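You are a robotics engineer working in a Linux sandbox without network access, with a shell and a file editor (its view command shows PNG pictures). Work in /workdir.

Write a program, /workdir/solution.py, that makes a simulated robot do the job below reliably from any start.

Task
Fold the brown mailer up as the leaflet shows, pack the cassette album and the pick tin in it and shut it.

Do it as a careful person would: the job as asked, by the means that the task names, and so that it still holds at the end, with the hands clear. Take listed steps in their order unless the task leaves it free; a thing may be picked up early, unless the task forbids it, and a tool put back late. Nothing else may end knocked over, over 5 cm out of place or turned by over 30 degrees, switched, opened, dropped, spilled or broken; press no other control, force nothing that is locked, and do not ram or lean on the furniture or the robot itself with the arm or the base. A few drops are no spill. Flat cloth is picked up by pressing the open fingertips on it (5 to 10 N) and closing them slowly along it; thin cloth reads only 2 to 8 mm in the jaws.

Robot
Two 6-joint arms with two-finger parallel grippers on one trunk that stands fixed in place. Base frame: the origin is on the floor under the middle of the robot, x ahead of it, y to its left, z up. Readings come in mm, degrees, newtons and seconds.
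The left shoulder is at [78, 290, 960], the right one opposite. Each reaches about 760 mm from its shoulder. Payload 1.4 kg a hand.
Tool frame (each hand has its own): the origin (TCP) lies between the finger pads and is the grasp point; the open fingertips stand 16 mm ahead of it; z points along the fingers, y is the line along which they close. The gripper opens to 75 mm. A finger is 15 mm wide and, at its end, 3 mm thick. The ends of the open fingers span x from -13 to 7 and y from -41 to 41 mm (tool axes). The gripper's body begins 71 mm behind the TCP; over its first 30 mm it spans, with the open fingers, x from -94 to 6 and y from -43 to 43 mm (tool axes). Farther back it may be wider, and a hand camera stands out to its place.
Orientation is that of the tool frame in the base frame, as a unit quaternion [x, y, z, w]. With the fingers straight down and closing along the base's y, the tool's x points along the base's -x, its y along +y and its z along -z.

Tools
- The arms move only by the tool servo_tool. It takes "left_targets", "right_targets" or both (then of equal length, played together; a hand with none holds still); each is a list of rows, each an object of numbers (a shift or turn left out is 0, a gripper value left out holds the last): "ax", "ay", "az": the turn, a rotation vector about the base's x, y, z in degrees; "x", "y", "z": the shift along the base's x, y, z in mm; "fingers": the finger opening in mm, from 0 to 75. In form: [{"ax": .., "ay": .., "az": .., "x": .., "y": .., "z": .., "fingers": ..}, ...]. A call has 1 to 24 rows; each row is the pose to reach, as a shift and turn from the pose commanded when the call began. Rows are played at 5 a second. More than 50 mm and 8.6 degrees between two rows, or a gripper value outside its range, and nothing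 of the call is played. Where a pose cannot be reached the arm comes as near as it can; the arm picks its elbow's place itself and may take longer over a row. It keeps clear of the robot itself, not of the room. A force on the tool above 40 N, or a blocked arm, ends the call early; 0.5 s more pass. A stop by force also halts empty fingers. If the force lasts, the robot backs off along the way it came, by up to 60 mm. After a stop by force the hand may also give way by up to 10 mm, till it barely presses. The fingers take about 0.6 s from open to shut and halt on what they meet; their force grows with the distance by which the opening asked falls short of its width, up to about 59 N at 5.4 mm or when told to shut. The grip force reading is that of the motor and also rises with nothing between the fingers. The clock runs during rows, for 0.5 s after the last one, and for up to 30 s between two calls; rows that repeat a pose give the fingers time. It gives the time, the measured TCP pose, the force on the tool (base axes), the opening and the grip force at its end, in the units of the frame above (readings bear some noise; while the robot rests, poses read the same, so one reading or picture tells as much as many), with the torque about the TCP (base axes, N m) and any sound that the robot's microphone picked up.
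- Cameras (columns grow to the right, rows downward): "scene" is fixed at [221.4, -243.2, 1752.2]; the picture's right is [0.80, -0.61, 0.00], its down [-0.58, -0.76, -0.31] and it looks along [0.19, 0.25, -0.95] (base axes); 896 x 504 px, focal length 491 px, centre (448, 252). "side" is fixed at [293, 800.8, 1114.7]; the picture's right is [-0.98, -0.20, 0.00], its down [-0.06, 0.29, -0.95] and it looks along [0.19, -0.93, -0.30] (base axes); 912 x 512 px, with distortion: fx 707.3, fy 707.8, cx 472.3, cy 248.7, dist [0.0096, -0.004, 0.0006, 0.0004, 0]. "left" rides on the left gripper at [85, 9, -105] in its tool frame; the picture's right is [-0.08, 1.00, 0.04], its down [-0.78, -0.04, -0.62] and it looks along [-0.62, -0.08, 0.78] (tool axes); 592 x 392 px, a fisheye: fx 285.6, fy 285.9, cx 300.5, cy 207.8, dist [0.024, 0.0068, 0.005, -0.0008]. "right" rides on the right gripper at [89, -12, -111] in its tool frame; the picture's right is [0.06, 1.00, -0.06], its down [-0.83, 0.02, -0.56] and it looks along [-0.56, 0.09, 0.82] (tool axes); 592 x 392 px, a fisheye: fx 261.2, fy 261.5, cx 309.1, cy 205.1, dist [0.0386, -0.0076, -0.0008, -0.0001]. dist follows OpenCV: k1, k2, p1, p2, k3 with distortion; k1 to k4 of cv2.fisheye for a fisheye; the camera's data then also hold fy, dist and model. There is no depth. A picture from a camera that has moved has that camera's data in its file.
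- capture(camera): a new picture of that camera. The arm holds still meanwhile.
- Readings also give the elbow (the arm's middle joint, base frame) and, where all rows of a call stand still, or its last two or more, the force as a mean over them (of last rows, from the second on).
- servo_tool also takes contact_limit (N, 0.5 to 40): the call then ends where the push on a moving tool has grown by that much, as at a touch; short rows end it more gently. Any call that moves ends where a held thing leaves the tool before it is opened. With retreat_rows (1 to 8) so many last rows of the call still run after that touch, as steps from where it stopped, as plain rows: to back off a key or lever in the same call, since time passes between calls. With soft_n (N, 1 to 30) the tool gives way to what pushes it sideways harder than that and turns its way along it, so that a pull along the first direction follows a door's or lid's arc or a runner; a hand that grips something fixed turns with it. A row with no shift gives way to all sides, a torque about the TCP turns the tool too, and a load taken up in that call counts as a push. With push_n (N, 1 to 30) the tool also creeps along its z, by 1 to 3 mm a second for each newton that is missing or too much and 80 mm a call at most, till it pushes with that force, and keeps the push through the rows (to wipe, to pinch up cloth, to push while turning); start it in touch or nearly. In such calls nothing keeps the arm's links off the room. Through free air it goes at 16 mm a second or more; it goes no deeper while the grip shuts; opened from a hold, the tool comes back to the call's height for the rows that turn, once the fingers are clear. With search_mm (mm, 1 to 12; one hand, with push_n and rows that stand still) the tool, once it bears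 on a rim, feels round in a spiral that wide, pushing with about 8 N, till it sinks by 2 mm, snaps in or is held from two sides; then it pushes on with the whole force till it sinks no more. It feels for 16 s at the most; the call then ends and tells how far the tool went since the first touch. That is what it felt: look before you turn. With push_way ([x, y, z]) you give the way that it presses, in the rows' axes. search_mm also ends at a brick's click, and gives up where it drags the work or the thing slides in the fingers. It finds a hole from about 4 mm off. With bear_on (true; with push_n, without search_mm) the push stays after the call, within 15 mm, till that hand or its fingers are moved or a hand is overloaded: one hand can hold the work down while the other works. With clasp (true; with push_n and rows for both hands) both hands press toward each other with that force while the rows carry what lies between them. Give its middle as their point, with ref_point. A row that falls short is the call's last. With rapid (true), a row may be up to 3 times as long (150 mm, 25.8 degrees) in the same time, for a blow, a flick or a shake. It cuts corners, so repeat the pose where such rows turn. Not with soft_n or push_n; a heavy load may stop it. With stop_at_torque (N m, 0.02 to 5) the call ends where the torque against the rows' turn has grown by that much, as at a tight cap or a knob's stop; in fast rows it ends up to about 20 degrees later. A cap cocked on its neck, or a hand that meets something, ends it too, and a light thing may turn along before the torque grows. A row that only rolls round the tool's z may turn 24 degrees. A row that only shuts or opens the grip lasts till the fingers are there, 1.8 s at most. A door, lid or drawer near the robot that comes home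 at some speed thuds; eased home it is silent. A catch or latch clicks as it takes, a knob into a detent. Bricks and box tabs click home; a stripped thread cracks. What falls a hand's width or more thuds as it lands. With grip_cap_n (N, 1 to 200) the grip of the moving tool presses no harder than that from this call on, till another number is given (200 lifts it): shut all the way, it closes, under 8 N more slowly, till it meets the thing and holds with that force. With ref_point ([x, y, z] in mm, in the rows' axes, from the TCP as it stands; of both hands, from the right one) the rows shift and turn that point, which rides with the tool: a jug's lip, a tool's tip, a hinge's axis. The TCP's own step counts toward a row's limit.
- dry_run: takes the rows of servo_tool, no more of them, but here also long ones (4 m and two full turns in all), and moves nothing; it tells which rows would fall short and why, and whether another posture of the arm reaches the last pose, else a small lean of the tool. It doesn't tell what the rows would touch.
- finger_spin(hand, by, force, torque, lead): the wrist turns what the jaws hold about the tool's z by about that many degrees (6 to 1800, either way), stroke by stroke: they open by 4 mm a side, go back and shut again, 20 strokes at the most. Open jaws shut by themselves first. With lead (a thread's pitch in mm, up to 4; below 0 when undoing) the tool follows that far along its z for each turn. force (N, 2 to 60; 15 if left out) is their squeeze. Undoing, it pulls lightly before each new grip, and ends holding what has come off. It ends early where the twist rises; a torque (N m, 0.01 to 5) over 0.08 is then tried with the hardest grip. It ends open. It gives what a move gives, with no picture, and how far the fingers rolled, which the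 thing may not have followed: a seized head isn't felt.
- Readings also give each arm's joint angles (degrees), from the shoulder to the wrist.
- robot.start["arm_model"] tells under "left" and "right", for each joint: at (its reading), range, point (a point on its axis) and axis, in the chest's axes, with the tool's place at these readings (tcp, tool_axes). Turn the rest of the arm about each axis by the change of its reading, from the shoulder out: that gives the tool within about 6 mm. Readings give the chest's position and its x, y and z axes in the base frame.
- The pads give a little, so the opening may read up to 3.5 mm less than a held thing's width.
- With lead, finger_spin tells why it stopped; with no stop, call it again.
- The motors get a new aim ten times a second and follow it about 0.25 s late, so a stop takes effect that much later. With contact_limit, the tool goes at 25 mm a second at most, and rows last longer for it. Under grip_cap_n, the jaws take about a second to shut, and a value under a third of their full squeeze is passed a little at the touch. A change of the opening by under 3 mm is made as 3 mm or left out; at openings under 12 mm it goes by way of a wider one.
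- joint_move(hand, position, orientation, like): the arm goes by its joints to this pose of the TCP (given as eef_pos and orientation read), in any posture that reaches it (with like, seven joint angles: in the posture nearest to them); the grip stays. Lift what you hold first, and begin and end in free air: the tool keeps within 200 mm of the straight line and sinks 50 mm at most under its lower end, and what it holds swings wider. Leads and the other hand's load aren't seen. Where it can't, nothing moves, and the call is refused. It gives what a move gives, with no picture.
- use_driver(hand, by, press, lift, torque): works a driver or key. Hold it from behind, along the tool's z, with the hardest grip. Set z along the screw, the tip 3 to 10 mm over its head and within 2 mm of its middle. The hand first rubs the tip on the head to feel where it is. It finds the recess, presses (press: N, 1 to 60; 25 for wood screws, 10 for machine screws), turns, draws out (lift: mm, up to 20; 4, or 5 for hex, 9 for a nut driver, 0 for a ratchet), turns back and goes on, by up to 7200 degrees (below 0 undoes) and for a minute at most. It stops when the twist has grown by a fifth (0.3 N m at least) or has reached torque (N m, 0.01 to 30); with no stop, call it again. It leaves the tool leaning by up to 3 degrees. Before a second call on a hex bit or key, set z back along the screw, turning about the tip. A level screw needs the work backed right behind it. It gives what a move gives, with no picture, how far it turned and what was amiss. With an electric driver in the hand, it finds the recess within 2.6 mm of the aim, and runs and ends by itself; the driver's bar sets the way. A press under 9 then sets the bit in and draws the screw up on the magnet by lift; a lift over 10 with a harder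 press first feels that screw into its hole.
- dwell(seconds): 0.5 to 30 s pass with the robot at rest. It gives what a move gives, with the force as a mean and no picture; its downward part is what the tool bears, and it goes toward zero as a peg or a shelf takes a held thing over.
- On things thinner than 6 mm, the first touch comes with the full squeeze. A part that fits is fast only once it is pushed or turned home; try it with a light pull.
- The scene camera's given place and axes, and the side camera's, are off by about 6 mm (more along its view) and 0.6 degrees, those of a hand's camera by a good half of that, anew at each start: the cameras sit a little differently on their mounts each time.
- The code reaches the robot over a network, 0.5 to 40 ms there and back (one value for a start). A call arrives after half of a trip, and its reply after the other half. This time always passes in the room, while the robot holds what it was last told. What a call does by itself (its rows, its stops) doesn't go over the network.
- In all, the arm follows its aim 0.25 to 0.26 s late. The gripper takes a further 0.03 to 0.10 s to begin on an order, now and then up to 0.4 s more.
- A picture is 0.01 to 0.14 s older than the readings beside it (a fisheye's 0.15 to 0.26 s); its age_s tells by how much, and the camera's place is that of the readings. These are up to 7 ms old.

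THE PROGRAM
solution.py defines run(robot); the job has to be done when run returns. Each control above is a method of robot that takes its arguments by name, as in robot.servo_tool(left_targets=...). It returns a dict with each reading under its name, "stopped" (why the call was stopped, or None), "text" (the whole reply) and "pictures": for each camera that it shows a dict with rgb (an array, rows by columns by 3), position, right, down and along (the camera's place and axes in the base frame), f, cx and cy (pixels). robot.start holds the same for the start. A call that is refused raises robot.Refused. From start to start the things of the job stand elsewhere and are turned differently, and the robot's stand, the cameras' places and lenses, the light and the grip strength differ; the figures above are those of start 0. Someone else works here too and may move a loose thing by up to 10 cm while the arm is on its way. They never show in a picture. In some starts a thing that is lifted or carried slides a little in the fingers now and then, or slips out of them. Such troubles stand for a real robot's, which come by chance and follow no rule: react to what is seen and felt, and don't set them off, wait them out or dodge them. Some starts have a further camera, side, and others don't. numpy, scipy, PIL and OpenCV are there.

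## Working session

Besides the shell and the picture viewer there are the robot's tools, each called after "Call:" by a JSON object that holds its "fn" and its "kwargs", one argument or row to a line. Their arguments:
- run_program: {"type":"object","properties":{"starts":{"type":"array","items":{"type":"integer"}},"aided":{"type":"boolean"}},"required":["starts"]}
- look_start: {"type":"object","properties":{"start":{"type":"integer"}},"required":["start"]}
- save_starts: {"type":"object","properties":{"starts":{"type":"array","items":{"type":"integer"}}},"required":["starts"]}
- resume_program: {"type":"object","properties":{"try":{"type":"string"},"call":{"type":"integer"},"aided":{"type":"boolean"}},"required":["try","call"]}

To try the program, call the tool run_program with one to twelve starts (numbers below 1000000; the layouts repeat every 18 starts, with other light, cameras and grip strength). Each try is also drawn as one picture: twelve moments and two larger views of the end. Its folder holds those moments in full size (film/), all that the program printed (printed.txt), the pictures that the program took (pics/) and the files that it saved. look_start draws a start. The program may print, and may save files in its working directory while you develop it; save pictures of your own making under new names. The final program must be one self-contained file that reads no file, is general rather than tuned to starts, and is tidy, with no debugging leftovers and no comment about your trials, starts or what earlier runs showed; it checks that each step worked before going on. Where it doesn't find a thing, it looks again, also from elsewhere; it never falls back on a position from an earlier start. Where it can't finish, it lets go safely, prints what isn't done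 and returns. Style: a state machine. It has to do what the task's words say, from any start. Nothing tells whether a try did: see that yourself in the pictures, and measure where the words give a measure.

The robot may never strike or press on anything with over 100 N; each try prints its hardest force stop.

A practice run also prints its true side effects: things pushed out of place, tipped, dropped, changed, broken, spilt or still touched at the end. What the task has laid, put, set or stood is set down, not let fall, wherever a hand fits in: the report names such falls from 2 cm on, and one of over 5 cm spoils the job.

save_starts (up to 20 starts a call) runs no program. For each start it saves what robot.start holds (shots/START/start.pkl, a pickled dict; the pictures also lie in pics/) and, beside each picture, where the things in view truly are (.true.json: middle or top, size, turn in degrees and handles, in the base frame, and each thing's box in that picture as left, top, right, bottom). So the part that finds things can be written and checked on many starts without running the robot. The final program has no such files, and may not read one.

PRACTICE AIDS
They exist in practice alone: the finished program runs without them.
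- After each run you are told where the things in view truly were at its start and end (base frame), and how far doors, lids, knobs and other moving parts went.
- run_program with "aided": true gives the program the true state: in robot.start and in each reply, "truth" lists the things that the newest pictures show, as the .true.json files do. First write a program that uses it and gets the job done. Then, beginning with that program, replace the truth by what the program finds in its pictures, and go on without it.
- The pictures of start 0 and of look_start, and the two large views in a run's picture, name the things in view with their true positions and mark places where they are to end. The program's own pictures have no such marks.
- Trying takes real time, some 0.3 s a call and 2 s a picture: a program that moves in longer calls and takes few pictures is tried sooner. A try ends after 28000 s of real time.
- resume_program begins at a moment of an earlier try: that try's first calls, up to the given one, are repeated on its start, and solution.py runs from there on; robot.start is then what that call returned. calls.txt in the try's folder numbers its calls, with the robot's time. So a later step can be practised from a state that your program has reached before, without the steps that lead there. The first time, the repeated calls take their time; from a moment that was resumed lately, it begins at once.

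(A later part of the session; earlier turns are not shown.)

View /workdir/v/a.png

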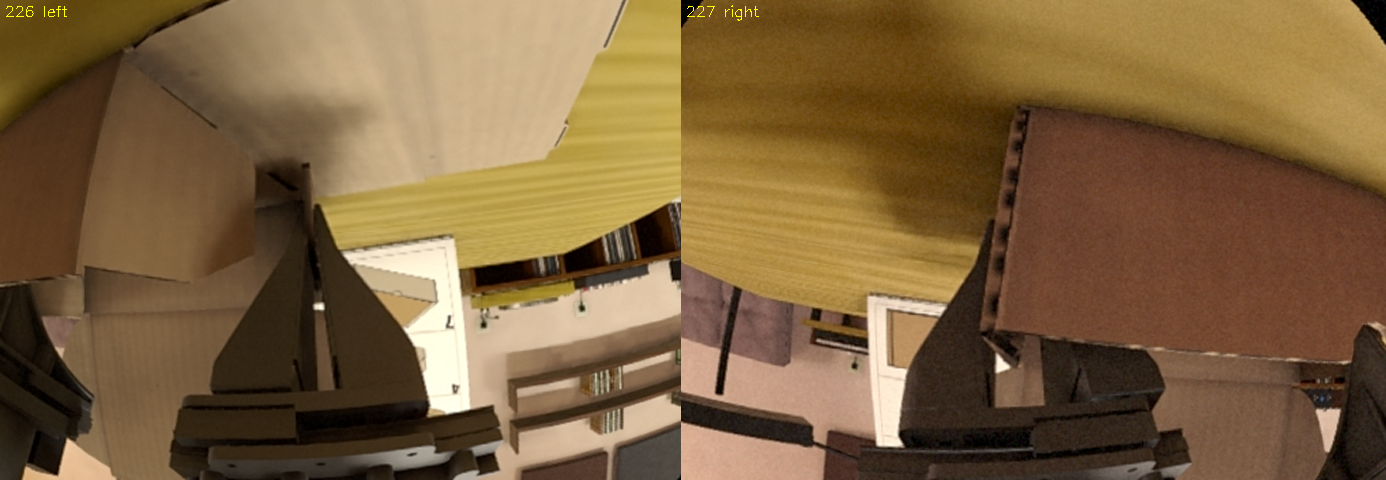

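```bash
cd /workdir && wc -l src/* dev/* && cat src/a_geometry.py src/b_model.py
```

```text
   158 src/a_geometry.py
   135 src/b_model.py
   294 src/c_vision.py
   185 src/d_motion.py
   613 src/e_job.py
    90 src/f_machine.py
  1455 dev/armarm.pkl
    15 dev/build.sh
   109 dev/clr.py
     9 dev/e1.py
    22 dev/e2.py
    19 dev/e3.py
    11 dev/ed.py
    33 dev/feas.py
     8 dev/fitk.py
    25 dev/fitkin.py
    97 dev/harness.py
     2 dev/last.sh
     3 dev/lg.sh
     3 dev/lgt.sh
   137 dev/lib0.py
     8 dev/mk.sh
    14 dev/mont.py
    12 dev/rect.py
    16 dev/sum.py
     5 dev/t1.py
     6 dev/t10.py
    20 dev/t11.py
    13 dev/t12.py
    23 dev/t2.py
     5 dev/t3.py
    31 dev/t4.py
    23 dev/t5.py
    14 dev/t6.py
    21 dev/t7.py
    31 dev/t8.py
    25 dev/t9.py
    25 dev/trk.py
    52 dev/vis0.py
    12 dev/vw.py
  3779 total
import re
from collections import Counter
from enum import Enum

import cv2
import numpy as np
from scipy.spatial.distance import cdist
from scipy.spatial.transform import Rotation

HANDS = ("left", "right")
SIDE = {"left": 1, "right": -1}
OTHER = {"left": "right", "right": "left"}
UP = np.array([0.0, 0.0, 1.0])


class Failed(Exception):
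    """A step did not have the effect that it should have."""


# ---------------------------------------------------------------- geometry

def sin(degrees):
    return np.sin(np.radians(degrees))


def cos(degrees):
    return np.cos(np.radians(degrees))


def atan(y, x):
    return np.degrees(np.arctan2(y, x))


def unit(v):
    v = np.asarray(v, float)
    return v / (np.linalg.norm(v, axis=-1, keepdims=True) + 1e-12)


def rot(axis, degrees):
    c, s = cos(degrees), sin(degrees)
    if axis == "x":
        return np.array([[1, 0, 0], [0, c, -s], [0, s, c]])
    if axis == "y":
        return np.array([[c, 0, s], [0, 1, 0], [-s, 0, c]])
    return np.array([[c, -s, 0], [s, c, 0], [0, 0, 1]])


def turn(vector):
    """The matrix of a rotation vector in degrees."""
    return Rotation.from_rotvec(np.radians(vector)).as_matrix()


def turn_vector(matrix):
    return np.degrees(Rotation.from_matrix(matrix).as_rotvec())


def frame(z, x):
    """Axes with the given z, and an x as near as can be to the given one."""
    z = unit(z)
    x = unit(np.asarray(x, float) - z * np.dot(x, z))
    return np.column_stack([x, np.cross(z, x), z])


# ---------------------------------------------------------------- the arms

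JOINT_RANGE = np.array([[-148, 173], [-88, 118], [2, 175], [-88, 88], [2, 178], [-118, 118]])
STIFFNESS = np.array([330, 350, 330, 17, 16, 10.0])             # N m per radian
FRICTION_LAG = np.array([0.15, 0.27, 0.27, 0.42, 0.45, 0.45])   # degrees
WORK_MIDDLE = np.array([380.0, 0, 780])
WRIST_TO_TCP = np.array([44, 0, 166.9])
UPPER_ARM, FOREARM, WRIST_LINK, ELBOW_BEND = 264.0, 252.24, 73.9, 13.76
FINGER_BALLS = [(0, 2, 9, 7), (-6, 4, -8, 12), (-16, 6, -36, 20)]
BODY_BALLS = [(x, y, -90, 32) for x in (-68, -18) for y in (-20, 20)] + [
    (-60, 0, -62, 26), (-44, 0, -130, 32), (88, 0, -112, 28), (40, 0, -132, 15)]


def forward(side, q):
    """TCP, tool axes, and each joint's point and axis."""
    point, axes = np.array([60.0, side * 300, 960]), np.eye(3)
    chain = (("z", -side, 0, (20, 0, 0)), ("y", 1, 0, (0, 0, UPPER_ARM)), ("y", 1, 0, (-60, 0, 245)),
             ("y", 1, 0, (0, 0, WRIST_LINK)), ("x", -side, 90, (0, 0, 0)), ("z", -side, 0, WRIST_TO_TCP))
    points, spins = [], []
    for angle, (axis, sign, zero, link) in zip(q, chain):
        points.append(point)
        spins.append(sign * axes[:, "xyz".index(axis)])
        axes = axes @ rot(axis, sign * (angle - zero))
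        point = point + axes @ link
    return point, axes, np.array(points), np.array(spins)


def inverse(side, tcp, axes):
    """Joint angles for a tool pose, and how far the nearest limit is."""
    wrist = tcp - axes @ WRIST_TO_TCP - [60, side * 300, 960]
    yaw = atan(wrist[1], wrist[0])
    rest = rot("z", -yaw) @ axes
    pitch = atan(rest[0, 2], rest[2, 2]) % 360
    rest = rot("y", -pitch) @ rest
    swing = atan(-rest[1, 2], rest[2, 2])
    rest = rot("x", -swing) @ rest
    out = np.hypot(wrist[0], wrist[1]) - 20 - WRIST_LINK * sin(pitch)
    up = wrist[2] - WRIST_LINK * cos(pitch)
    span = np.hypot(out, up)
    elbow = np.degrees(np.arccos(np.clip(
        (span ** 2 - UPPER_ARM ** 2 - FOREARM ** 2) / (2 * UPPER_ARM * FOREARM), -1, 1)))
    shoulder = atan(out, up) - atan(FOREARM * sin(elbow), UPPER_ARM + FOREARM * cos(elbow))
    q = np.array([-side * yaw, shoulder, elbow + ELBOW_BEND, pitch - shoulder - elbow - ELBOW_BEND,
                  90 - side * swing, -side * atan(rest[1, 0], rest[0, 0])])
    return q, min(np.min(q - JOINT_RANGE[:, 0]), np.min(JOINT_RANGE[:, 1] - q), UPPER_ARM + FOREARM - span)


def levers(side, q, at):
    """How a point of the tool moves with each joint, in metres per radian."""
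    tcp, axes, points, spins = forward(side, q)
    return np.cross(spins, tcp + axes @ at - points) / 1000


def beam_clearance(side, q):
    """How far camera, hand and wrist are from the beam that carries the arms."""
    tcp, axes, points, _ = forward(side, q)
    balls = np.array([tcp + axes @ [95, 0, -123], tcp + axes @ [-64, 0, -39], points[3], points[4]])
    beyond = np.maximum([balls[:, 0] - 135, np.abs(balls[:, 2] - 823) - 24], 0)
    return np.min(np.hypot(*beyond) - [42, 104, 82, 62])


def between(side, first, last, share):
    """Joint angles on the straight way of the TCP from one posture to another, and how far the nearest limit is."""
    start, end = forward(side, first)[0], forward(side, last)[0]
    return inverse(side, start + share * (end - start), forward(side, first + share * (last - first))[1])


def joint_error(hand, q, values):
    """By how much the joints differ from their readings: an offset, and sag under the arm's weight."""
    error = values[hand + " joints"]
    return error[:6] - 5 * error[6:12] * levers(SIDE[hand], q, (0, 0, -100))[:, 2]


def true_pose(hand, readings, values):
    """Where the tool truly is at these joint readings."""
    shift, lean = values[hand + " joints"][12:15], turn(values[hand + " joints"][15:])
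    tcp, axes = forward(SIDE[hand], readings + joint_error(hand, readings, values))[:2]
    return WORK_MIDDLE + shift + lean @ (tcp - WORK_MIDDLE), lean @ axes


def readings_for(hand, tcp, axes, values):
    """The joint readings at which the tool truly has this pose, and how far the nearest limit is."""
    shift, lean = values[hand + " joints"][12:15], turn(values[hand + " joints"][15:])
    q, margin = inverse(SIDE[hand], WORK_MIDDLE + (tcp - WORK_MIDDLE - shift) @ lean, lean.T @ axes)
    return q - joint_error(hand, q, values), min(margin, beam_clearance(SIDE[hand], q) / 2)


def hand_balls(hand, readings, opening, values, load=0):
    """Middles and radii of balls that fill the fingers, the hand with its camera, the wrist, and a load so long."""
    tcp, axes = true_pose(hand, readings, values)
    read, _, points, spins = forward(SIDE[hand], readings)
    balls = np.array([(x, s * (opening / 2 + y), z, r) for x, y, z, r in FINGER_BALLS for s in (-1, 1)] + BODY_BALLS
                     + [(s * load / 4, 0, 15 + load / 12, load / 3) for s in (-1, 1) if load])
    wrist = tcp - read + [points[3], points[4], points[4] + 70 * spins[4], 0.75 * points[3] + 0.25 * points[2]]
    return np.vstack([tcp + balls[:, :3] @ axes.T, wrist]), np.append(balls[:, 3], [42, 38, 38, 40])


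# ---------------------------------------------------------------- the mailer
# Its own axes: u from the front wall toward the lid, v to the left, z up from the table.

CARD = 3.0
RIM = 6.6
CUT, CREASE, SLOT = range(3)


class Panel:
    """A panel of the flat blank. Its outline begins and ends on its crease."""

    def __init__(self, parent, outline, bare=()):
        self.parent = parent
        self.outline = np.array(outline, float)
        self.bare = bare
        along = unit(self.outline[-1] - self.outline[0])
        away = self.outline.mean(0) - self.outline[0]
        self.out = np.append(unit(away - along * (away @ along)), 0)
        self.axis = np.cross(self.out, UP)
        self.pivot = np.append((self.outline[0] + self.outline[-1]) / 2, CARD / 2)


def cut_blank(size):
    """The panels of a blank with this half length, half width and wall height."""
    a, b, h = size
    ear, top, wing = a - 3.3, b + h - 1, a - 11
    ear_end, lid_end, rim, end = ear + 0.92 * b, top + 2 * b - 5, a + h + RIM, a + 2 * h + 2.5
    flap = 0.83 * h
    tuck = [(lid_end, wing - 2), (lid_end + 0.6 * flap, wing - 2), (lid_end + 0.88 * flap, wing - 7.5),
            (lid_end + flap, wing - 20)]
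    panels = {
        "base": Panel(None, [(-b, a), (b, a), (b, -a), (-b, -a)], (0, 1, 2)),
        "front": Panel("base", [(-b, ear), (-top, ear), (-top, 12), (-top, -12), (-top, -ear), (-b, -ear)], (0, 2, 4)),
        "back": Panel("base", [(b, ear), (top, ear), (top, -ear), (b, -ear)], (0, 1, 2)),
        "lid": Panel("back", [(top, wing), (lid_end, wing), (lid_end, -wing), (top, -wing)], (0, 1, 2)),
        "tuck": Panel("lid", tuck + [(u, -v) for u, v in tuck[::-1]]),
    }
    ear_shape = np.array([(b + 3, ear), (b + 3, ear_end - 4), (b + 7, ear_end), (b + 0.68 * h, ear_end),
                          (top - 3.5, ear + 0.55 * b), (top - 2, ear)])
    wing_shape = np.array([(top + 3, wing), (top + 0.1 * h, wing + 0.26 * flap), (top + 0.25 * h, wing + 0.54 * flap),
                           (top + 0.49 * h, wing + 0.79 * flap), (top + 0.83 * h, wing + flap),
                           (lid_end - 0.45 * h, wing + flap), (lid_end - 0.14 * h, wing)])
    outer_shape = np.array([(-b - 1.5, a), (-b - 1.5, a + h), (b + 1.5, a + h), (b + 1.5, a)])
    rim_shape = np.array([(2.5 - b, a + h), (2.5 - b, rim), (b - 2.5, rim), (b - 2.5, a + h)])
    inner_shape = np.array([(2.5 - b, rim), (5 - b, end), (12 - 0.52 * b, end), (0.52 * b - 12, end),
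                            (b - 5, end), (b - 2.5, rim)])
    for hand, s in SIDE.items():
        panels[hand + " front ear"] = Panel("front", ear_shape * [-1, s])
        panels[hand + " back ear"] = Panel("back", ear_shape * [1, s])
        panels[hand + " wing"] = Panel("lid", wing_shape * [1, s])
        panels[hand + " outer"] = Panel("base", outer_shape * [1, s], (1,))
        panels[hand + " rim"] = Panel(hand + " outer", rim_shape * [1, s], (0, 1, 2))
        panels[hand + " inner"] = Panel(hand + " rim", inner_shape * [1, s], (1, 3))
    return panels


USUAL_SIZE = np.array([96.0, 59.0, 57.5])
USUAL_BLANK = cut_blank(USUAL_SIZE)
FOLDS = list(USUAL_BLANK)[1:]


def place_panels(values):
    """The panels, and for each the turn and shift that take it from the flat blank into the room."""
    panels = cut_blank(values["size"])
    places = {"base": (rot("z", values["place"][2]), np.append(values["place"][:2], values["table"]))}
    for name in FOLDS:
        panel = panels[name]
        axes, origin = places[panel.parent]
        folded = axes @ turn(panel.axis * values[name])
        places[name] = (folded, origin + (axes - folded) @ panel.pivot)
    return panels, places


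def mailer_lines(values):
    """Points along cuts, creases and slots: place, outward way, face normal, kind and panel."""
    panels, places = place_panels(values)
    a, b, _ = values["size"]
    points, outward, normals, kinds, owners = [], [], [], [], []
    for number, (name, panel) in enumerate(panels.items()):
        corners, usual = panel.outline, USUAL_BLANK[name].outline
        lines = [(corners[i], corners[i + 1], CUT, np.hypot(*(usual[i] - usual[i + 1])) // 7)
                 for i in range(len(corners) - 1) if i not in panel.bare]
        if panel.parent:
            lines.append((corners[-1], corners[0], CREASE, np.hypot(*(usual[0] - usual[-1])) // 10))
        else:
            lines += [(np.array([u - 9, v]), np.array([u + 9, v]), SLOT, 4)
                      for u in (-0.52 * b, 0.52 * b) for v in (RIM - a, a - RIM)]
        axes, origin = places[name]
        for start, end, kind, count in lines:
            count = int(count)
            way = end - start
            out = np.array([way[1], -way[0]]) / np.hypot(*way)
            out *= np.sign(out @ (start - corners.mean(0)))
            flat = start + np.outer((np.arange(count) + 0.5) / max(count, 1), way)
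            points.append(origin + flat @ axes[:, :2].T + axes[:, 2] * CARD / 2)
            outward += [axes[:, :2] @ out] * count
            normals += [axes[:, 2]] * count
            kinds += [kind] * count
            owners += [number] * count
    return np.vstack(points), np.array(outward), np.array(normals), np.array(kinds), np.array(owners)


def hidden_by_mailer(values, eye, points):
    """Which points have a panel between them and the eye."""
    panels, places = place_panels(values)
    hidden = np.zeros(len(points), bool)
    for name, panel in panels.items():
        axes, origin = places[name]
        start, way = (points - origin) @ axes, unit(eye - points) @ axes
        depth = CARD / 2 - start[:, 2]
        distance = depth / (way[:, 2] + 1e-9)
        hit = (start + way * distance[:, None])[:, None, :2] - panel.outline
        sides = unit(np.roll(panel.outline, -1, 0) - panel.outline)
        inside = hit[..., 0] * sides[:, 1] - hit[..., 1] * sides[:, 0]
        hidden |= (distance > 0) & (np.abs(depth) > 1) & ((inside.min(1) > -1) | (inside.max(1) < 1))
    return hidden


# ---------------------------------------------------------------- the things to pack

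THINGS = {"cassette": (110.0, 17, 70), "tin": (60.0, 40, 16)}      # usual length, width and height


def block_lines(values, name):
    """Points along the edges of a thing's block: place, the way along the edge, and the normals of its two faces."""
    (x, y, yaw), size = values[name], values[name + " size"]
    axes, rows = rot("z", yaw).T, []
    for k, count in enumerate(np.array(THINGS[name]) // 6):
        along, one, other = np.roll(np.eye(3), -k, 0)
        rows += [(share * along + s * one + t * other, along, s * one, t * other)
                 for share in np.linspace(-0.75, 0.75, int(count)) for s in (-1, 1) for t in (-1, 1)]
    points, *ways = np.swapaxes(rows, 0, 1)
    return [(points + UP) * size / 2 @ axes + np.append([x, y], values["table"]), *(way @ axes for way in ways)]
```

```bash
cd /workdir && cat src/c_vision.py src/d_motion.py
```

```text
# ---------------------------------------------------------------- pictures

DIRECTIONS = 8
FINGER_APEX = np.array([5.6, 1.6, 14.3])


def sample(image, pixels):
    pixels = np.asarray(pixels, np.float32)
    return cv2.remap(image, pixels[..., 0], pixels[..., 1], cv2.INTER_LINEAR, borderValue=0)


class View:
    """One picture with its lens. `joints` is given for a camera that rides on a hand."""

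    def __init__(self, camera, picture, joints=None):
        self.camera, self.lens, self.joints = camera, picture, joints
        self.name = f"view {id(self)}"
        self.eye = np.array(picture["position"], float)
        self.axes = frame(picture["along"], picture["right"])
        if joints is not None:
            tcp, axes = forward(SIDE[camera], joints)[:2]
            self.eye, self.axes = (self.eye - tcp) @ axes, axes.T @ self.axes
        rgb = cv2.GaussianBlur(picture["rgb"].astype(np.float32), (0, 0), 0.7)
        self.colour = np.log(rgb + 6) @ np.float32([[0.4, 2, 0], [0.45, -2, -1.5], [0.15, 0, 1.5]])
        self.colour[..., 1:] = cv2.GaussianBlur(self.colour[..., 1:], (0, 0), 1.0)
        light = cv2.morphologyEx(rgb.max(2), cv2.MORPH_CLOSE, np.ones((9, 9)))
        self.lit = cv2.erode((light > 0.35 * np.percentile(light, 75)).astype(np.float32), np.ones((5, 5)))

    def pose(self, values):
        """Where the camera truly is."""
        mount = values[self.camera + " camera"]
        eye, axes = self.eye + self.axes @ mount[:3], self.axes @ turn(mount[3:])
        if self.joints is None:
            return eye, axes
        tcp, tool = true_pose(self.camera, self.joints + values.get(self.name, 0), values)
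        return tcp + tool @ eye, tool @ axes

    def project(self, pose, points):
        x, y, z = np.moveaxis((points - pose[0]) @ pose[1], -1, 0)
        lens, k = self.lens, self.lens.get("dist")
        if lens.get("model") == "fisheye":
            radius = np.hypot(x, y) + 1e-9
            angle = np.arctan2(radius, z)
            scale = angle * np.polyval([k[3], k[2], k[1], k[0], 1], np.minimum(angle, 1.5) ** 2) / radius
            x, y = x * scale, y * scale
        else:
            x, y = x / np.maximum(z, 1), y / np.maximum(z, 1)
            if k is not None:
                r = np.minimum(x * x + y * y, 2)
                scale = np.polyval([k[4], k[1], k[0], 1], r)
                x, y = (x * scale + 2 * k[2] * x * y + k[3] * (r + 2 * x * x),
                        y * scale + 2 * k[3] * x * y + k[2] * (r + 2 * y * y))
        return np.stack([lens["f"] * x + lens["cx"], lens.get("fy", lens["f"]) * y + lens["cy"]], -1)

    def edge_maps(self, radius):
        """For each direction: how much more edge there is within the radius than round about."""
        gx, gy = (cv2.Sobel(self.colour, cv2.CV_32F, i, 1 - i, scale=1 / 8) for i in (1, 0))
        slopes = [np.linalg.norm(gx * cos(a) + gy * sin(a), axis=2) for a in np.arange(DIRECTIONS) * 180 / DIRECTIONS]
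        disc = cv2.getStructuringElement(cv2.MORPH_ELLIPSE, (2 * radius + 1,) * 2)
        maps = []
        for i, along in enumerate(slopes):
            edge = np.maximum(slopes[i - DIRECTIONS // 2] - 1.5 * along - 0.006, 0).astype(np.float32)
            edge = cv2.GaussianBlur(cv2.dilate(edge / (edge + 0.03) * self.lit, disc), (0, 0), 0.5 + radius / 2)
            edge -= cv2.blur(edge, (31 + 4 * radius,) * 2) * self.lit
            edge[[0, -1]] = edge[:, [0, -1]] = 0
            maps.append(edge)
        return np.array(maps)

    def edge_scores(self, maps, pose, points, tangents):
        pixels = self.project(pose, points)
        way = self.project(pose, points + tangents) - pixels
        direction = np.rint(np.arctan2(way[..., 1], way[..., 0]) * DIRECTIONS / np.pi).astype(int) % DIRECTIONS
        column, row = np.moveaxis(np.clip(np.rint(pixels), 0, np.array(maps.shape[:0:-1]) - 1).astype(int), -1, 0)
        return maps[direction, row, column]

    def match(self, values, lines, reach):
        """Finds the mailer's lines within reach of where they should be: numbers, pixels, normals."""
        pose = self.pose(values)
        points, outward, normals, kinds, _ = lines
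        pixels = self.project(pose, points)
        along = unit(self.project(pose, points + np.cross(normals, outward)) - pixels)
        across = along[:, ::-1] * [1, -1]
        scale = ((self.project(pose, points + outward) - pixels) * across).sum(1)
        across *= np.sign(scale)[:, None]
        half = np.abs(((self.project(pose, points + normals * CARD / 2) - pixels) * across).sum(1))
        dark = (kinds != CUT) | ((((pose[0] - points) * outward).sum(1) > 0) & (half > 0.3))
        half = np.where(kinds == CUT, half, 2 * np.abs(scale))[:, None]
        steps = np.arange(-reach - 1, reach + 1.5, 0.5)

        def read(image, offset):
            spots = pixels[:, None] + (steps + offset)[..., None] * across[:, None]
            return np.mean([sample(image, spots + k * along[:, None]) for k in (-3, -1, 1, 3)], 0)

        inside, outside = read(self.colour, -half - 1.5), read(self.colour, half + 1.5)
        middle = (read(self.colour, -half / 2) + read(self.colour, half / 2))[..., 0] / 2
        ridge = np.minimum(inside, outside)[..., 0] * 0.6 + (inside + outside)[..., 0] * 0.2 - middle
        step = np.linalg.norm(read(self.colour, half + 1) - read(self.colour, half - 1), axis=2) - 0.03
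        strength = np.where(dark[:, None], ridge, step)
        liking = np.maximum(strength, 0) * np.exp(-0.7 * (steps / reach) ** 2)
        peaks = (strength[:, 1:-1] >= strength[:, :-2]) & (strength[:, 1:-1] > strength[:, 2:])
        i, k = np.arange(len(points)), (liking[:, 1:-1] * peaks).argmax(1) + 1
        before, best, after = strength[i, k - 1], strength[i, k], strength[i, k + 1]
        offset = steps[k] + 0.25 * (before - after) / (before - 2 * best + after - 1e-9)
        good = peaks[i, k - 1] & (best > 0.025) & (read(self.lit, 0 * half)[i, k] > 0.99)
        good &= ~hidden_by_mailer(values, pose[0], points)
        if good.any():
            tint = inside[i, k, 1:]
            good &= np.linalg.norm(tint - np.median(tint[good], 0), axis=1) < 0.3
        return i[good], (pixels + across * offset[:, None])[good], across[good]

    def fingertips(self, opening):
        """The pixels of the two fingertips, which stand dark against the card."""
        light = cv2.resize(self.colour[..., 0], None, fx=4, fy=4, interpolation=cv2.INTER_CUBIC)
        found = []
        for s in (-1, 1):
            apex = FINGER_APEX * [1, s, 1] + [0, s * opening / 2, 0]
            pixel, root = self.project((self.eye, self.axes), np.array([apex, apex - [5, 0, 15]]))
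            left, top = (4 * pixel - 100).astype(int)
            patch = light[top:top + 240, left:left + 200]
            dark = patch < np.log(np.exp(np.percentile(patch, [4, 60])).mean())
            _, labels, stats, _ = cv2.connectedComponentsWithStats(dark.astype(np.uint8))
            spots = (np.argwhere(labels == 1 + stats[1:, 4].argmax())[:, ::-1] + [left, top] - 1.5) / 4
            height = spots @ unit(pixel - root)
            found.append(spots[height > height.max() - 1.5].mean(0))
        return np.array(found)


class Belief:
    """What is known of the arms, the cameras and the mailer: named values with their covariance."""

    def __init__(self):
        self.values, self.cov = {}, np.zeros((0, 0))
        self.random = np.random.default_rng(0)
        self.set("place", [375, 0, 0], [70, 100, 20])
        self.set("table", 740, 12)
        self.set("size", USUAL_SIZE, [5, 4, 3])
        for name in FOLDS:
            self.set(name, 0, 0)
        for camera in ("scene", "side"):
            self.set(camera + " camera", np.zeros(6), [6, 6, 12, 0.6, 0.6, 0.6])
        for hand in HANDS:
            self.set(hand + " camera", np.zeros(6), [4, 4, 6, 0.4, 0.4, 0.4])
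            self.set(hand + " joints", [0] * 6 + [0, 0.25, 0, 0.6, 1, 0.4] + [0] * 6,
                     [0.8, 0.8, 0.8, 2.5, 2.5, 3] + [0, 0.2, 0.3, 0.5, 0.5, 0.5] + [10, 6, 5, 0.4, 0.5, 0])

    def __getitem__(self, name):
        value = self.values[name]
        return value[0] if len(value) == 1 else value

    def slots(self, *names):
        owners = np.array([name for name, value in self.values.items() for _ in value])
        return np.concatenate([np.flatnonzero(owners == name) for name in names])

    def drop(self, name):
        if name in self.values:
            slots = self.slots(name)
            self.cov = np.delete(np.delete(self.cov, slots, 0), slots, 1)
            del self.values[name]

    def set(self, name, value, spread):
        self.drop(name)
        self.values[name] = np.array(value, float, ndmin=1)
        self.cov = np.pad(self.cov, (0, len(self.values[name])))
        self.doubt(name, spread)

    def doubt(self, name, spread):
        slots = self.slots(name)
        self.cov[slots, slots] += np.square(spread)

    def spread(self, name):
        return np.sqrt(np.diag(self.cov)[self.slots(name)])

    def moved(self, change):
        ends = np.cumsum([len(value) for value in self.values.values()])
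        return {name: value + change[end - len(value):end] for (name, value), end in zip(self.values.items(), ends)}

    def slopes(self, function, names):
        """A function's value, and its derivatives by those of the named values that are in doubt."""
        value = function(self.values)
        slopes = np.zeros(value.shape + (len(self.cov),))
        for slot in self.slots(*names):
            if self.cov[slot, slot] > 0:
                slopes[..., slot] = (function(self.moved(0.01 * (np.arange(len(self.cov)) == slot))) - value) / 0.01
        return value, slopes

    def seen_from(self, view, points, slopes):
        """Points of the room and their derivatives, in a camera's axes."""
        names = [name for name in (view.camera + " camera", view.camera + " joints", view.name) if name in self.values]
        pose, pose_slopes = self.slopes(lambda values: np.vstack(view.pose(values)), names)
        return ((points - pose[0]) @ pose[1:],
                pose[1:].T @ (slopes - pose_slopes[0]) + np.tensordot(points - pose[0], pose_slopes[1:], 1))

    def weigh(self, slopes, misses, noise, done):
        """The change that best explains the misses, outliers apart, and the covariance after it."""
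        change = np.zeros(len(self.cov))
        for _ in range(5):
            weighted = slopes.T / (4 * (noise ** 2 + (misses - slopes @ change) ** 2))
            cov = np.linalg.solve(np.eye(len(change)) + self.cov @ (weighted @ slopes), self.cov)
            change = cov @ (weighted @ (misses + slopes @ done)) - done
        return change, (cov + cov.T) / 2

    def learn_fingertips(self, view, opening):
        def pixels(values):
            mount = values[view.camera + " camera"]
            tips = np.array([FINGER_APEX * [1, s, 1] + [0, s * opening / 2, 0] for s in (-1, 1)])
            return view.project((view.eye + view.axes @ mount[:3], view.axes @ turn(mount[3:])), tips).ravel()

        expected, slopes = self.slopes(pixels, [view.camera + " camera"])
        misses = view.fingertips(opening).ravel() - expected
        if np.abs(misses[:2] - misses[2:]).max() < 14:
            gain = self.cov @ slopes.T @ np.linalg.inv(slopes @ self.cov @ slopes.T + np.eye(4))
            self.values, self.cov = self.moved(gain @ misses), self.cov - gain @ slopes @ self.cov

    def search(self, view, radii, count=2500):
        """Tries many states drawn from the belief, ever more closely, and takes the one that fits the edges best."""
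        level = (np.zeros(3), np.eye(3))
        strengths, ways = np.linalg.eigh(self.cov)
        root = ways * np.sqrt(np.maximum(strengths, 0))
        points, outward, normals, kinds, _ = mailer_lines(self.values)
        eye, axes = view.pose(self.values)
        use = (kinds != CREASE) & ~hidden_by_mailer(self.values, eye, points)
        points, slopes = self.seen_from(view, *self.slopes(lambda v: mailer_lines(v)[0][use], SHAPE))
        tangents = np.cross(normals, outward)[use] @ axes
        slopes = slopes @ root
        angular = np.cross(slopes, (points / (points ** 2).sum(1)[:, None])[..., None], axis=1) * view.lens["f"]
        _, sizes, modes = np.linalg.svd(angular.reshape(-1, len(root)) / np.sqrt(len(points)), full_matrices=False)
        sizes, modes = sizes[:12], modes[:12]
        slopes = (slopes @ modes.T).astype(np.float32)
        draws = self.random.normal(size=(count, 12)) * 1.2 * np.minimum(1, sizes / radii[0])
        for radius in radii:
            maps = view.edge_maps(radius)
            for _ in range(2):
                draws[-1] = 0
                scores = view.edge_scores(maps, level, points + np.tensordot(draws, slopes, (1, 2)), tangents).sum(1)
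                order = np.argsort(0.15 * (draws ** 2).sum(1) - scores)
                best = draws[order[:40]]
                jitter = self.random.normal(size=(960, 12)) * np.minimum(0.4, 0.5 * radius / (sizes + 1e-9))
                draws = np.vstack([best, np.repeat(best, 24, 0) + jitter])
        change = root @ modes.T @ best[0]
        self.values = self.moved(change)
        return change

    def refine(self, views, reaches, done=0):
        """Fits all values to the lines in the views. Gives the numbers of the points that agree, view by view."""
        done = done + np.zeros(len(self.cov))
        level = (np.zeros(3), np.eye(3))
        for reach in reaches:
            lines = mailer_lines(self.values)
            points, point_slopes = self.slopes(lambda values: mailer_lines(values)[0], SHAPE)
            slopes, misses, agreeing = [], [], []
            for view in views:
                numbers, pixels, across = view.match(self.values, lines, reach)
                seen, seen_slopes = self.seen_from(view, points[numbers], point_slopes[numbers])
                expected = view.project(level, seen)
                lens = ((view.project(level, seen[:, None] + 0.01 * np.eye(3)) - expected[:, None]) * across[:, None]).sum(2)
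                slopes.append(np.einsum("ij,ijk->ik", lens / 0.01, seen_slopes))
                misses.append(((pixels - expected) * across).sum(1))
                agreeing.append(numbers[np.abs(misses[-1]) < 1.2])
            change, cov = self.weigh(np.vstack(slopes), np.concatenate(misses), max(0.6, reach / 5), done)
            self.values, done = self.moved(change), done + change
        self.cov = cov
        return agreeing

    def copy(self):
        other = Belief()
        other.values, other.cov = dict(self.values), self.cov.copy()
        return other

    def find_mailer(self, view):
        """Looks for the mailer all over the table. Gives how many of its points agree with the view."""
        trials = []
        for yaw in range(-36, 37, 18):
            trial = self.copy()
            trial.set("place", [375, 0, yaw], [70, 100, 8])
            trials.append((len(trial.refine([view], (5, 3, 2, 2), trial.search(view, (5, 3, 2), 6000))[0]), trial))
        count, best = max(trials, key=lambda pair: pair[0])
        self.values, self.cov = best.values, best.cov
        return count

    def scan(self, views, names, angles):
        """How many points of the panels beyond these creases agree with the views, at each of these angles."""
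        counts = []
        for angle in angles:
            values = {**self.values, **{name: np.array([angle]) for name in names}}
            lines = mailer_lines(values)
            moving = np.abs(lines[0] - mailer_lines({**values, names[0]: np.array([angle + 10])})[0]).max(1) > 0.5
            counts.append(sum(moving[view.match(values, lines, 2)[0]].sum() for view in views))
        return np.array(counts)


SHAPE = ["place", "table", "size"] + FOLDS
PLAY = [0.12, 0.12, 0.15, 0.25, 0.25, 0.25]


# ---------------------------------------------------------------- moving

TIP = np.array([2.0, 0, 15.5])      # between the fingertips, in the tool's axes
NARROW, WIDE = 3, 75                # finger openings
ROW_KEYS = ("x", "y", "z", "ax", "ay", "az", "fingers")


def pointing(ahead=0, inward=0, roll=0):
    """Axes of the left tool. It points down, leaning ahead (u) and inward (-v) by these angles. At roll 0 the
    fingers close along v with the camera in front; at roll 90 they close along u with the camera outside."""
    return rot("y", -ahead) @ rot("x", -inward) @ rot("z", -roll) @ np.diag([-1.0, 1, -1])


class Way:
    """A waypoint in the mailer's axes, written for the left hand; the right hand takes its mirror image.
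    `finger` (-1, 1) puts that fingertip, not the middle, at the point; `force` is what the hand presses with."""

    def __init__(self, point, axes, opening=NARROW, finger=0, force=(0, 0, 0)):
        self.axes, self.opening, self.force = axes, opening, np.array(force, float)
        self.contact = TIP + [0, finger * opening / 2, 0]
        self.tip = np.array(point, float) + axes @ (TIP - self.contact)

    def shifted(self, u=0, v=0, z=0):
        return Way(self.tip + [u, v, z], self.axes, self.opening)

    def back(self, distance):
        return self.shifted(*(-distance * self.axes[:, 2]))

    def pressing(self, u=0, v=0, z=0):
        return Way(self.tip, self.axes, self.opening, force=(u, v, z))


def route_length(ways):
    return np.linalg.norm(np.diff([way.tip for way in ways], axis=0), axis=1).sum()


def mirror(hand):
    return np.diag([1.0, SIDE[hand], 1])


class Arms:
    """Plays waypoints on the arms, making up for their errors, their softness and their friction."""

    def __init__(self, robot, belief):
        self.robot, self.belief, self.readings = robot, belief, robot.start
        self.sent, self.aim, self.bend, self.lead, self.opening = {}, {}, {}, {}, {}
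        self.halted, self.sounds = False, ""
        for hand in HANDS:
            self.start_afresh(hand)

    def start_afresh(self, hand):
        self.sent[hand] = self.aim[hand] = self.joints(hand)
        self.bend[hand] = self.lead[hand] = np.zeros(6)
        self.opening[hand] = float(np.clip(self.readings[hand + "_finger_gap"], 0, WIDE))

    def command(self, hand):
        return self.aim[hand] + self.lead[hand] + self.bend[hand]

    def joints(self, hand):
        axes = Rotation.from_quat(self.readings[hand + "_orientation"]).as_matrix()
        return inverse(SIDE[hand], np.array(self.readings[hand + "_eef_pos"]), axes)[0]

    def mailer_axes(self, hand):
        x, y, yaw = self.belief["place"]
        return np.array([x, y, self.belief["table"]]), rot("z", yaw) @ mirror(hand)

    def from_room(self, hand, point, axes):
        origin, mailer = self.mailer_axes(hand)
        return (point - origin) @ mailer, mailer.T @ axes @ mirror(hand)

    def tip(self, hand):
        """Where the fingertips and the tool's axes are, in the mailer's axes."""
        tcp, axes = true_pose(hand, self.joints(hand), self.belief.values)
        return self.from_room(hand, tcp + axes @ TIP, axes)

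    def force(self, hand):
        force = self.readings.get(hand + "_mean force", self.readings[hand + "_wrist_force"])
        return np.array(force) @ self.mailer_axes(hand)[1]

    def solve(self, hand, way):
        origin, mailer = self.mailer_axes(hand)
        tcp = origin + mailer @ (way.tip - way.axes @ TIP)
        return readings_for(hand, tcp, mailer @ way.axes @ mirror(hand), self.belief.values)

    def margin(self, hand, ways):
        return min(self.solve(hand, way)[1] for way in ways)

    def apart(self, ways):
        """The room between the two hands, each at its waypoint."""
        (one, radii), (other, sizes) = (hand_balls(hand, self.solve(hand, way)[0], way.opening, self.belief.values)
                                        for hand, way in ways.items())
        return (cdist(one, other) - radii[:, None] - sizes).min()

    def crowding(self, hand, ways, obstacles, load):
        """How badly a route comes near these points, the other hand and the ends of the arm's reach."""
        side, other, values, total = SIDE[hand], OTHER[hand], self.belief.values, 0
        middles, sizes = hand_balls(other, self.joints(other), self.opening[other], values)
        obstacles, sizes = np.vstack([middles, obstacles]), np.pad(sizes + 10, (0, len(obstacles)))
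        postures = [self.solve(hand, way)[0] for way in ways]
        for start, end, first, last in zip(ways, ways[1:], postures, postures[1:]):
            length = np.linalg.norm(end.tip - start.tip) + np.abs(last - first).max()
            count = int(length / 20) + 1
            for share in (np.arange(count) + 0.5) / count:
                q, margin = between(side, first, last, share)
                balls, radii = hand_balls(hand, q, start.opening + share * (end.opening - start.opening), values, load)
                room = min((cdist(balls, obstacles) - radii[:, None] - sizes).min() - 20, 10 * (margin - 3), beam_clearance(side, q))
                total += length / count * (1 + min(room, 0) ** 2 / 10)
        return total

    def stretch(self, hand, way):
        """The straight stretch from the present aim to a waypoint: its length, its turn, and a function along it."""
        side, first, last = SIDE[hand], self.aim[hand], self.solve(hand, way)[0]
        torques = levers(side, last, mirror(hand) @ way.contact) @ self.mailer_axes(hand)[1] @ way.force
        bends = self.bend[hand], np.degrees(torques / STIFFNESS)
        openings = self.opening[hand], way.opening
        poses = [forward(side, first + share * (last - first))[:2] for share in np.linspace(0, 1, 5)]
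        swing = 4 * max(np.linalg.norm(turn_vector(a[1].T @ b[1])) for a, b in zip(poses, poses[1:]))

        def advance(share):
            q = between(side, first, last, share)[0]
            self.lead[hand] = np.clip(self.lead[hand] + 2 * (q - self.aim[hand]), -FRICTION_LAG, FRICTION_LAG)
            self.aim[hand], self.bend[hand] = q, bends[0] + share * (bends[1] - bends[0])
            self.opening[hand] = openings[0] + share * (openings[1] - openings[0])
            return self.command(hand), self.opening[hand]

        length = max(np.linalg.norm(poses[-1][0] - poses[0][0]), 3 * np.abs(bends[1] - bends[0]).max(),
                     abs(openings[1] - openings[0]) / 2)
        return length, swing + np.linalg.norm(bends[1] - bends[0]), advance

    def move(self, paths, step=35, hold=0):
        """Goes through each hand's waypoints, by `step` mm a row at most, then stands for `hold` rows."""
        rows = {hand: [] for hand in paths}
        for i in range(max(map(len, paths.values()))):
            stretches = {hand: self.stretch(hand, path[min(i, len(path) - 1)]) for hand, path in paths.items()}
            count = int(max(max(length / step, swing / 6.5) for length, swing, _ in stretches.values())) + 1
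            for hand, (_, _, advance) in stretches.items():
                rows[hand] += [advance((k + 1) / count) for k in range(count)]
        rows = {hand: row + row[-1:] * hold for hand, row in rows.items()}
        while any(rows.values()):
            lead_in = (1 / 3, 2 / 3) if self.halted else ()
            rows = {hand: [(self.sent[hand] + share * (row[0][0] - self.sent[hand]), row[0][1]) for share in lead_in] + row
                    for hand, row in rows.items()}
            played = max(self.play({hand: row[:24] for hand, row in rows.items()}), len(lead_in) + 1)
            rows = {hand: row[played + self.halted:] if len(row) > played + hold * self.halted else [] for hand, row in rows.items()}

    def settle(self, hand):
        """Takes the pose of the free, resting arm for the one that it was sent to, so that the next move makes up the rest."""
        self.aim[hand] = self.joints(hand)
        self.sent[hand] = self.aim[hand] + self.lead[hand]

    def grip(self, hand, opening, force=200):
        self.opening[hand] = opening
        self.play({hand: [(self.command(hand), opening)] * 3}, grip_cap_n=force)
        return self.readings[hand + "_finger_gap"]

    def play(self, rows, **options):
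        """Plays rows of joint angles and openings in one call. Gives how many of them were played."""
        targets, count, before = {}, len(next(iter(rows.values()))), dict(self.sent)
        for hand in HANDS:
            start, start_axes = forward(SIDE[hand], self.sent[hand])[:2]
            for q, opening in rows.get(hand, [(self.command(hand), 0)] * count * self.halted):
                tcp, axes = forward(SIDE[hand], q)[:2]
                numbers = [*(tcp - start), *turn_vector(axes @ start_axes.T)] + [min(max(opening, 0), WIDE)] * (hand in rows)
                targets.setdefault(hand + "_targets", []).append(dict(zip(ROW_KEYS, map(float, numbers))))
                self.sent[hand] = q
        try:
            self.readings = self.robot.servo_tool(**targets, **options)
        except self.robot.Refused as refusal:
            self.sent = before
            raise Failed(f"a move was refused: {refusal}")
        stop, short = self.readings["stopped"], re.search(r"out of reach.*?row (\d+)", self.readings["text"])
        self.halted, self.sounds = bool(stop or short), self.sounds + (self.readings.get("heard") or "")
        if stop:
            self.sent = {hand: self.joints(hand) for hand in HANDS}
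            if "left the tool" in stop:
                return int(re.search(r"row (\d+)", stop + " row 24")[1])
            for hand in rows:
                self.start_afresh(hand)
            raise Failed(f"a move was stopped: {stop}")
        if short:
            self.sent.update({hand: self.joints(hand) + self.lead[hand] + self.bend[hand] for hand in rows})
            return int(short[1])
        return count
```

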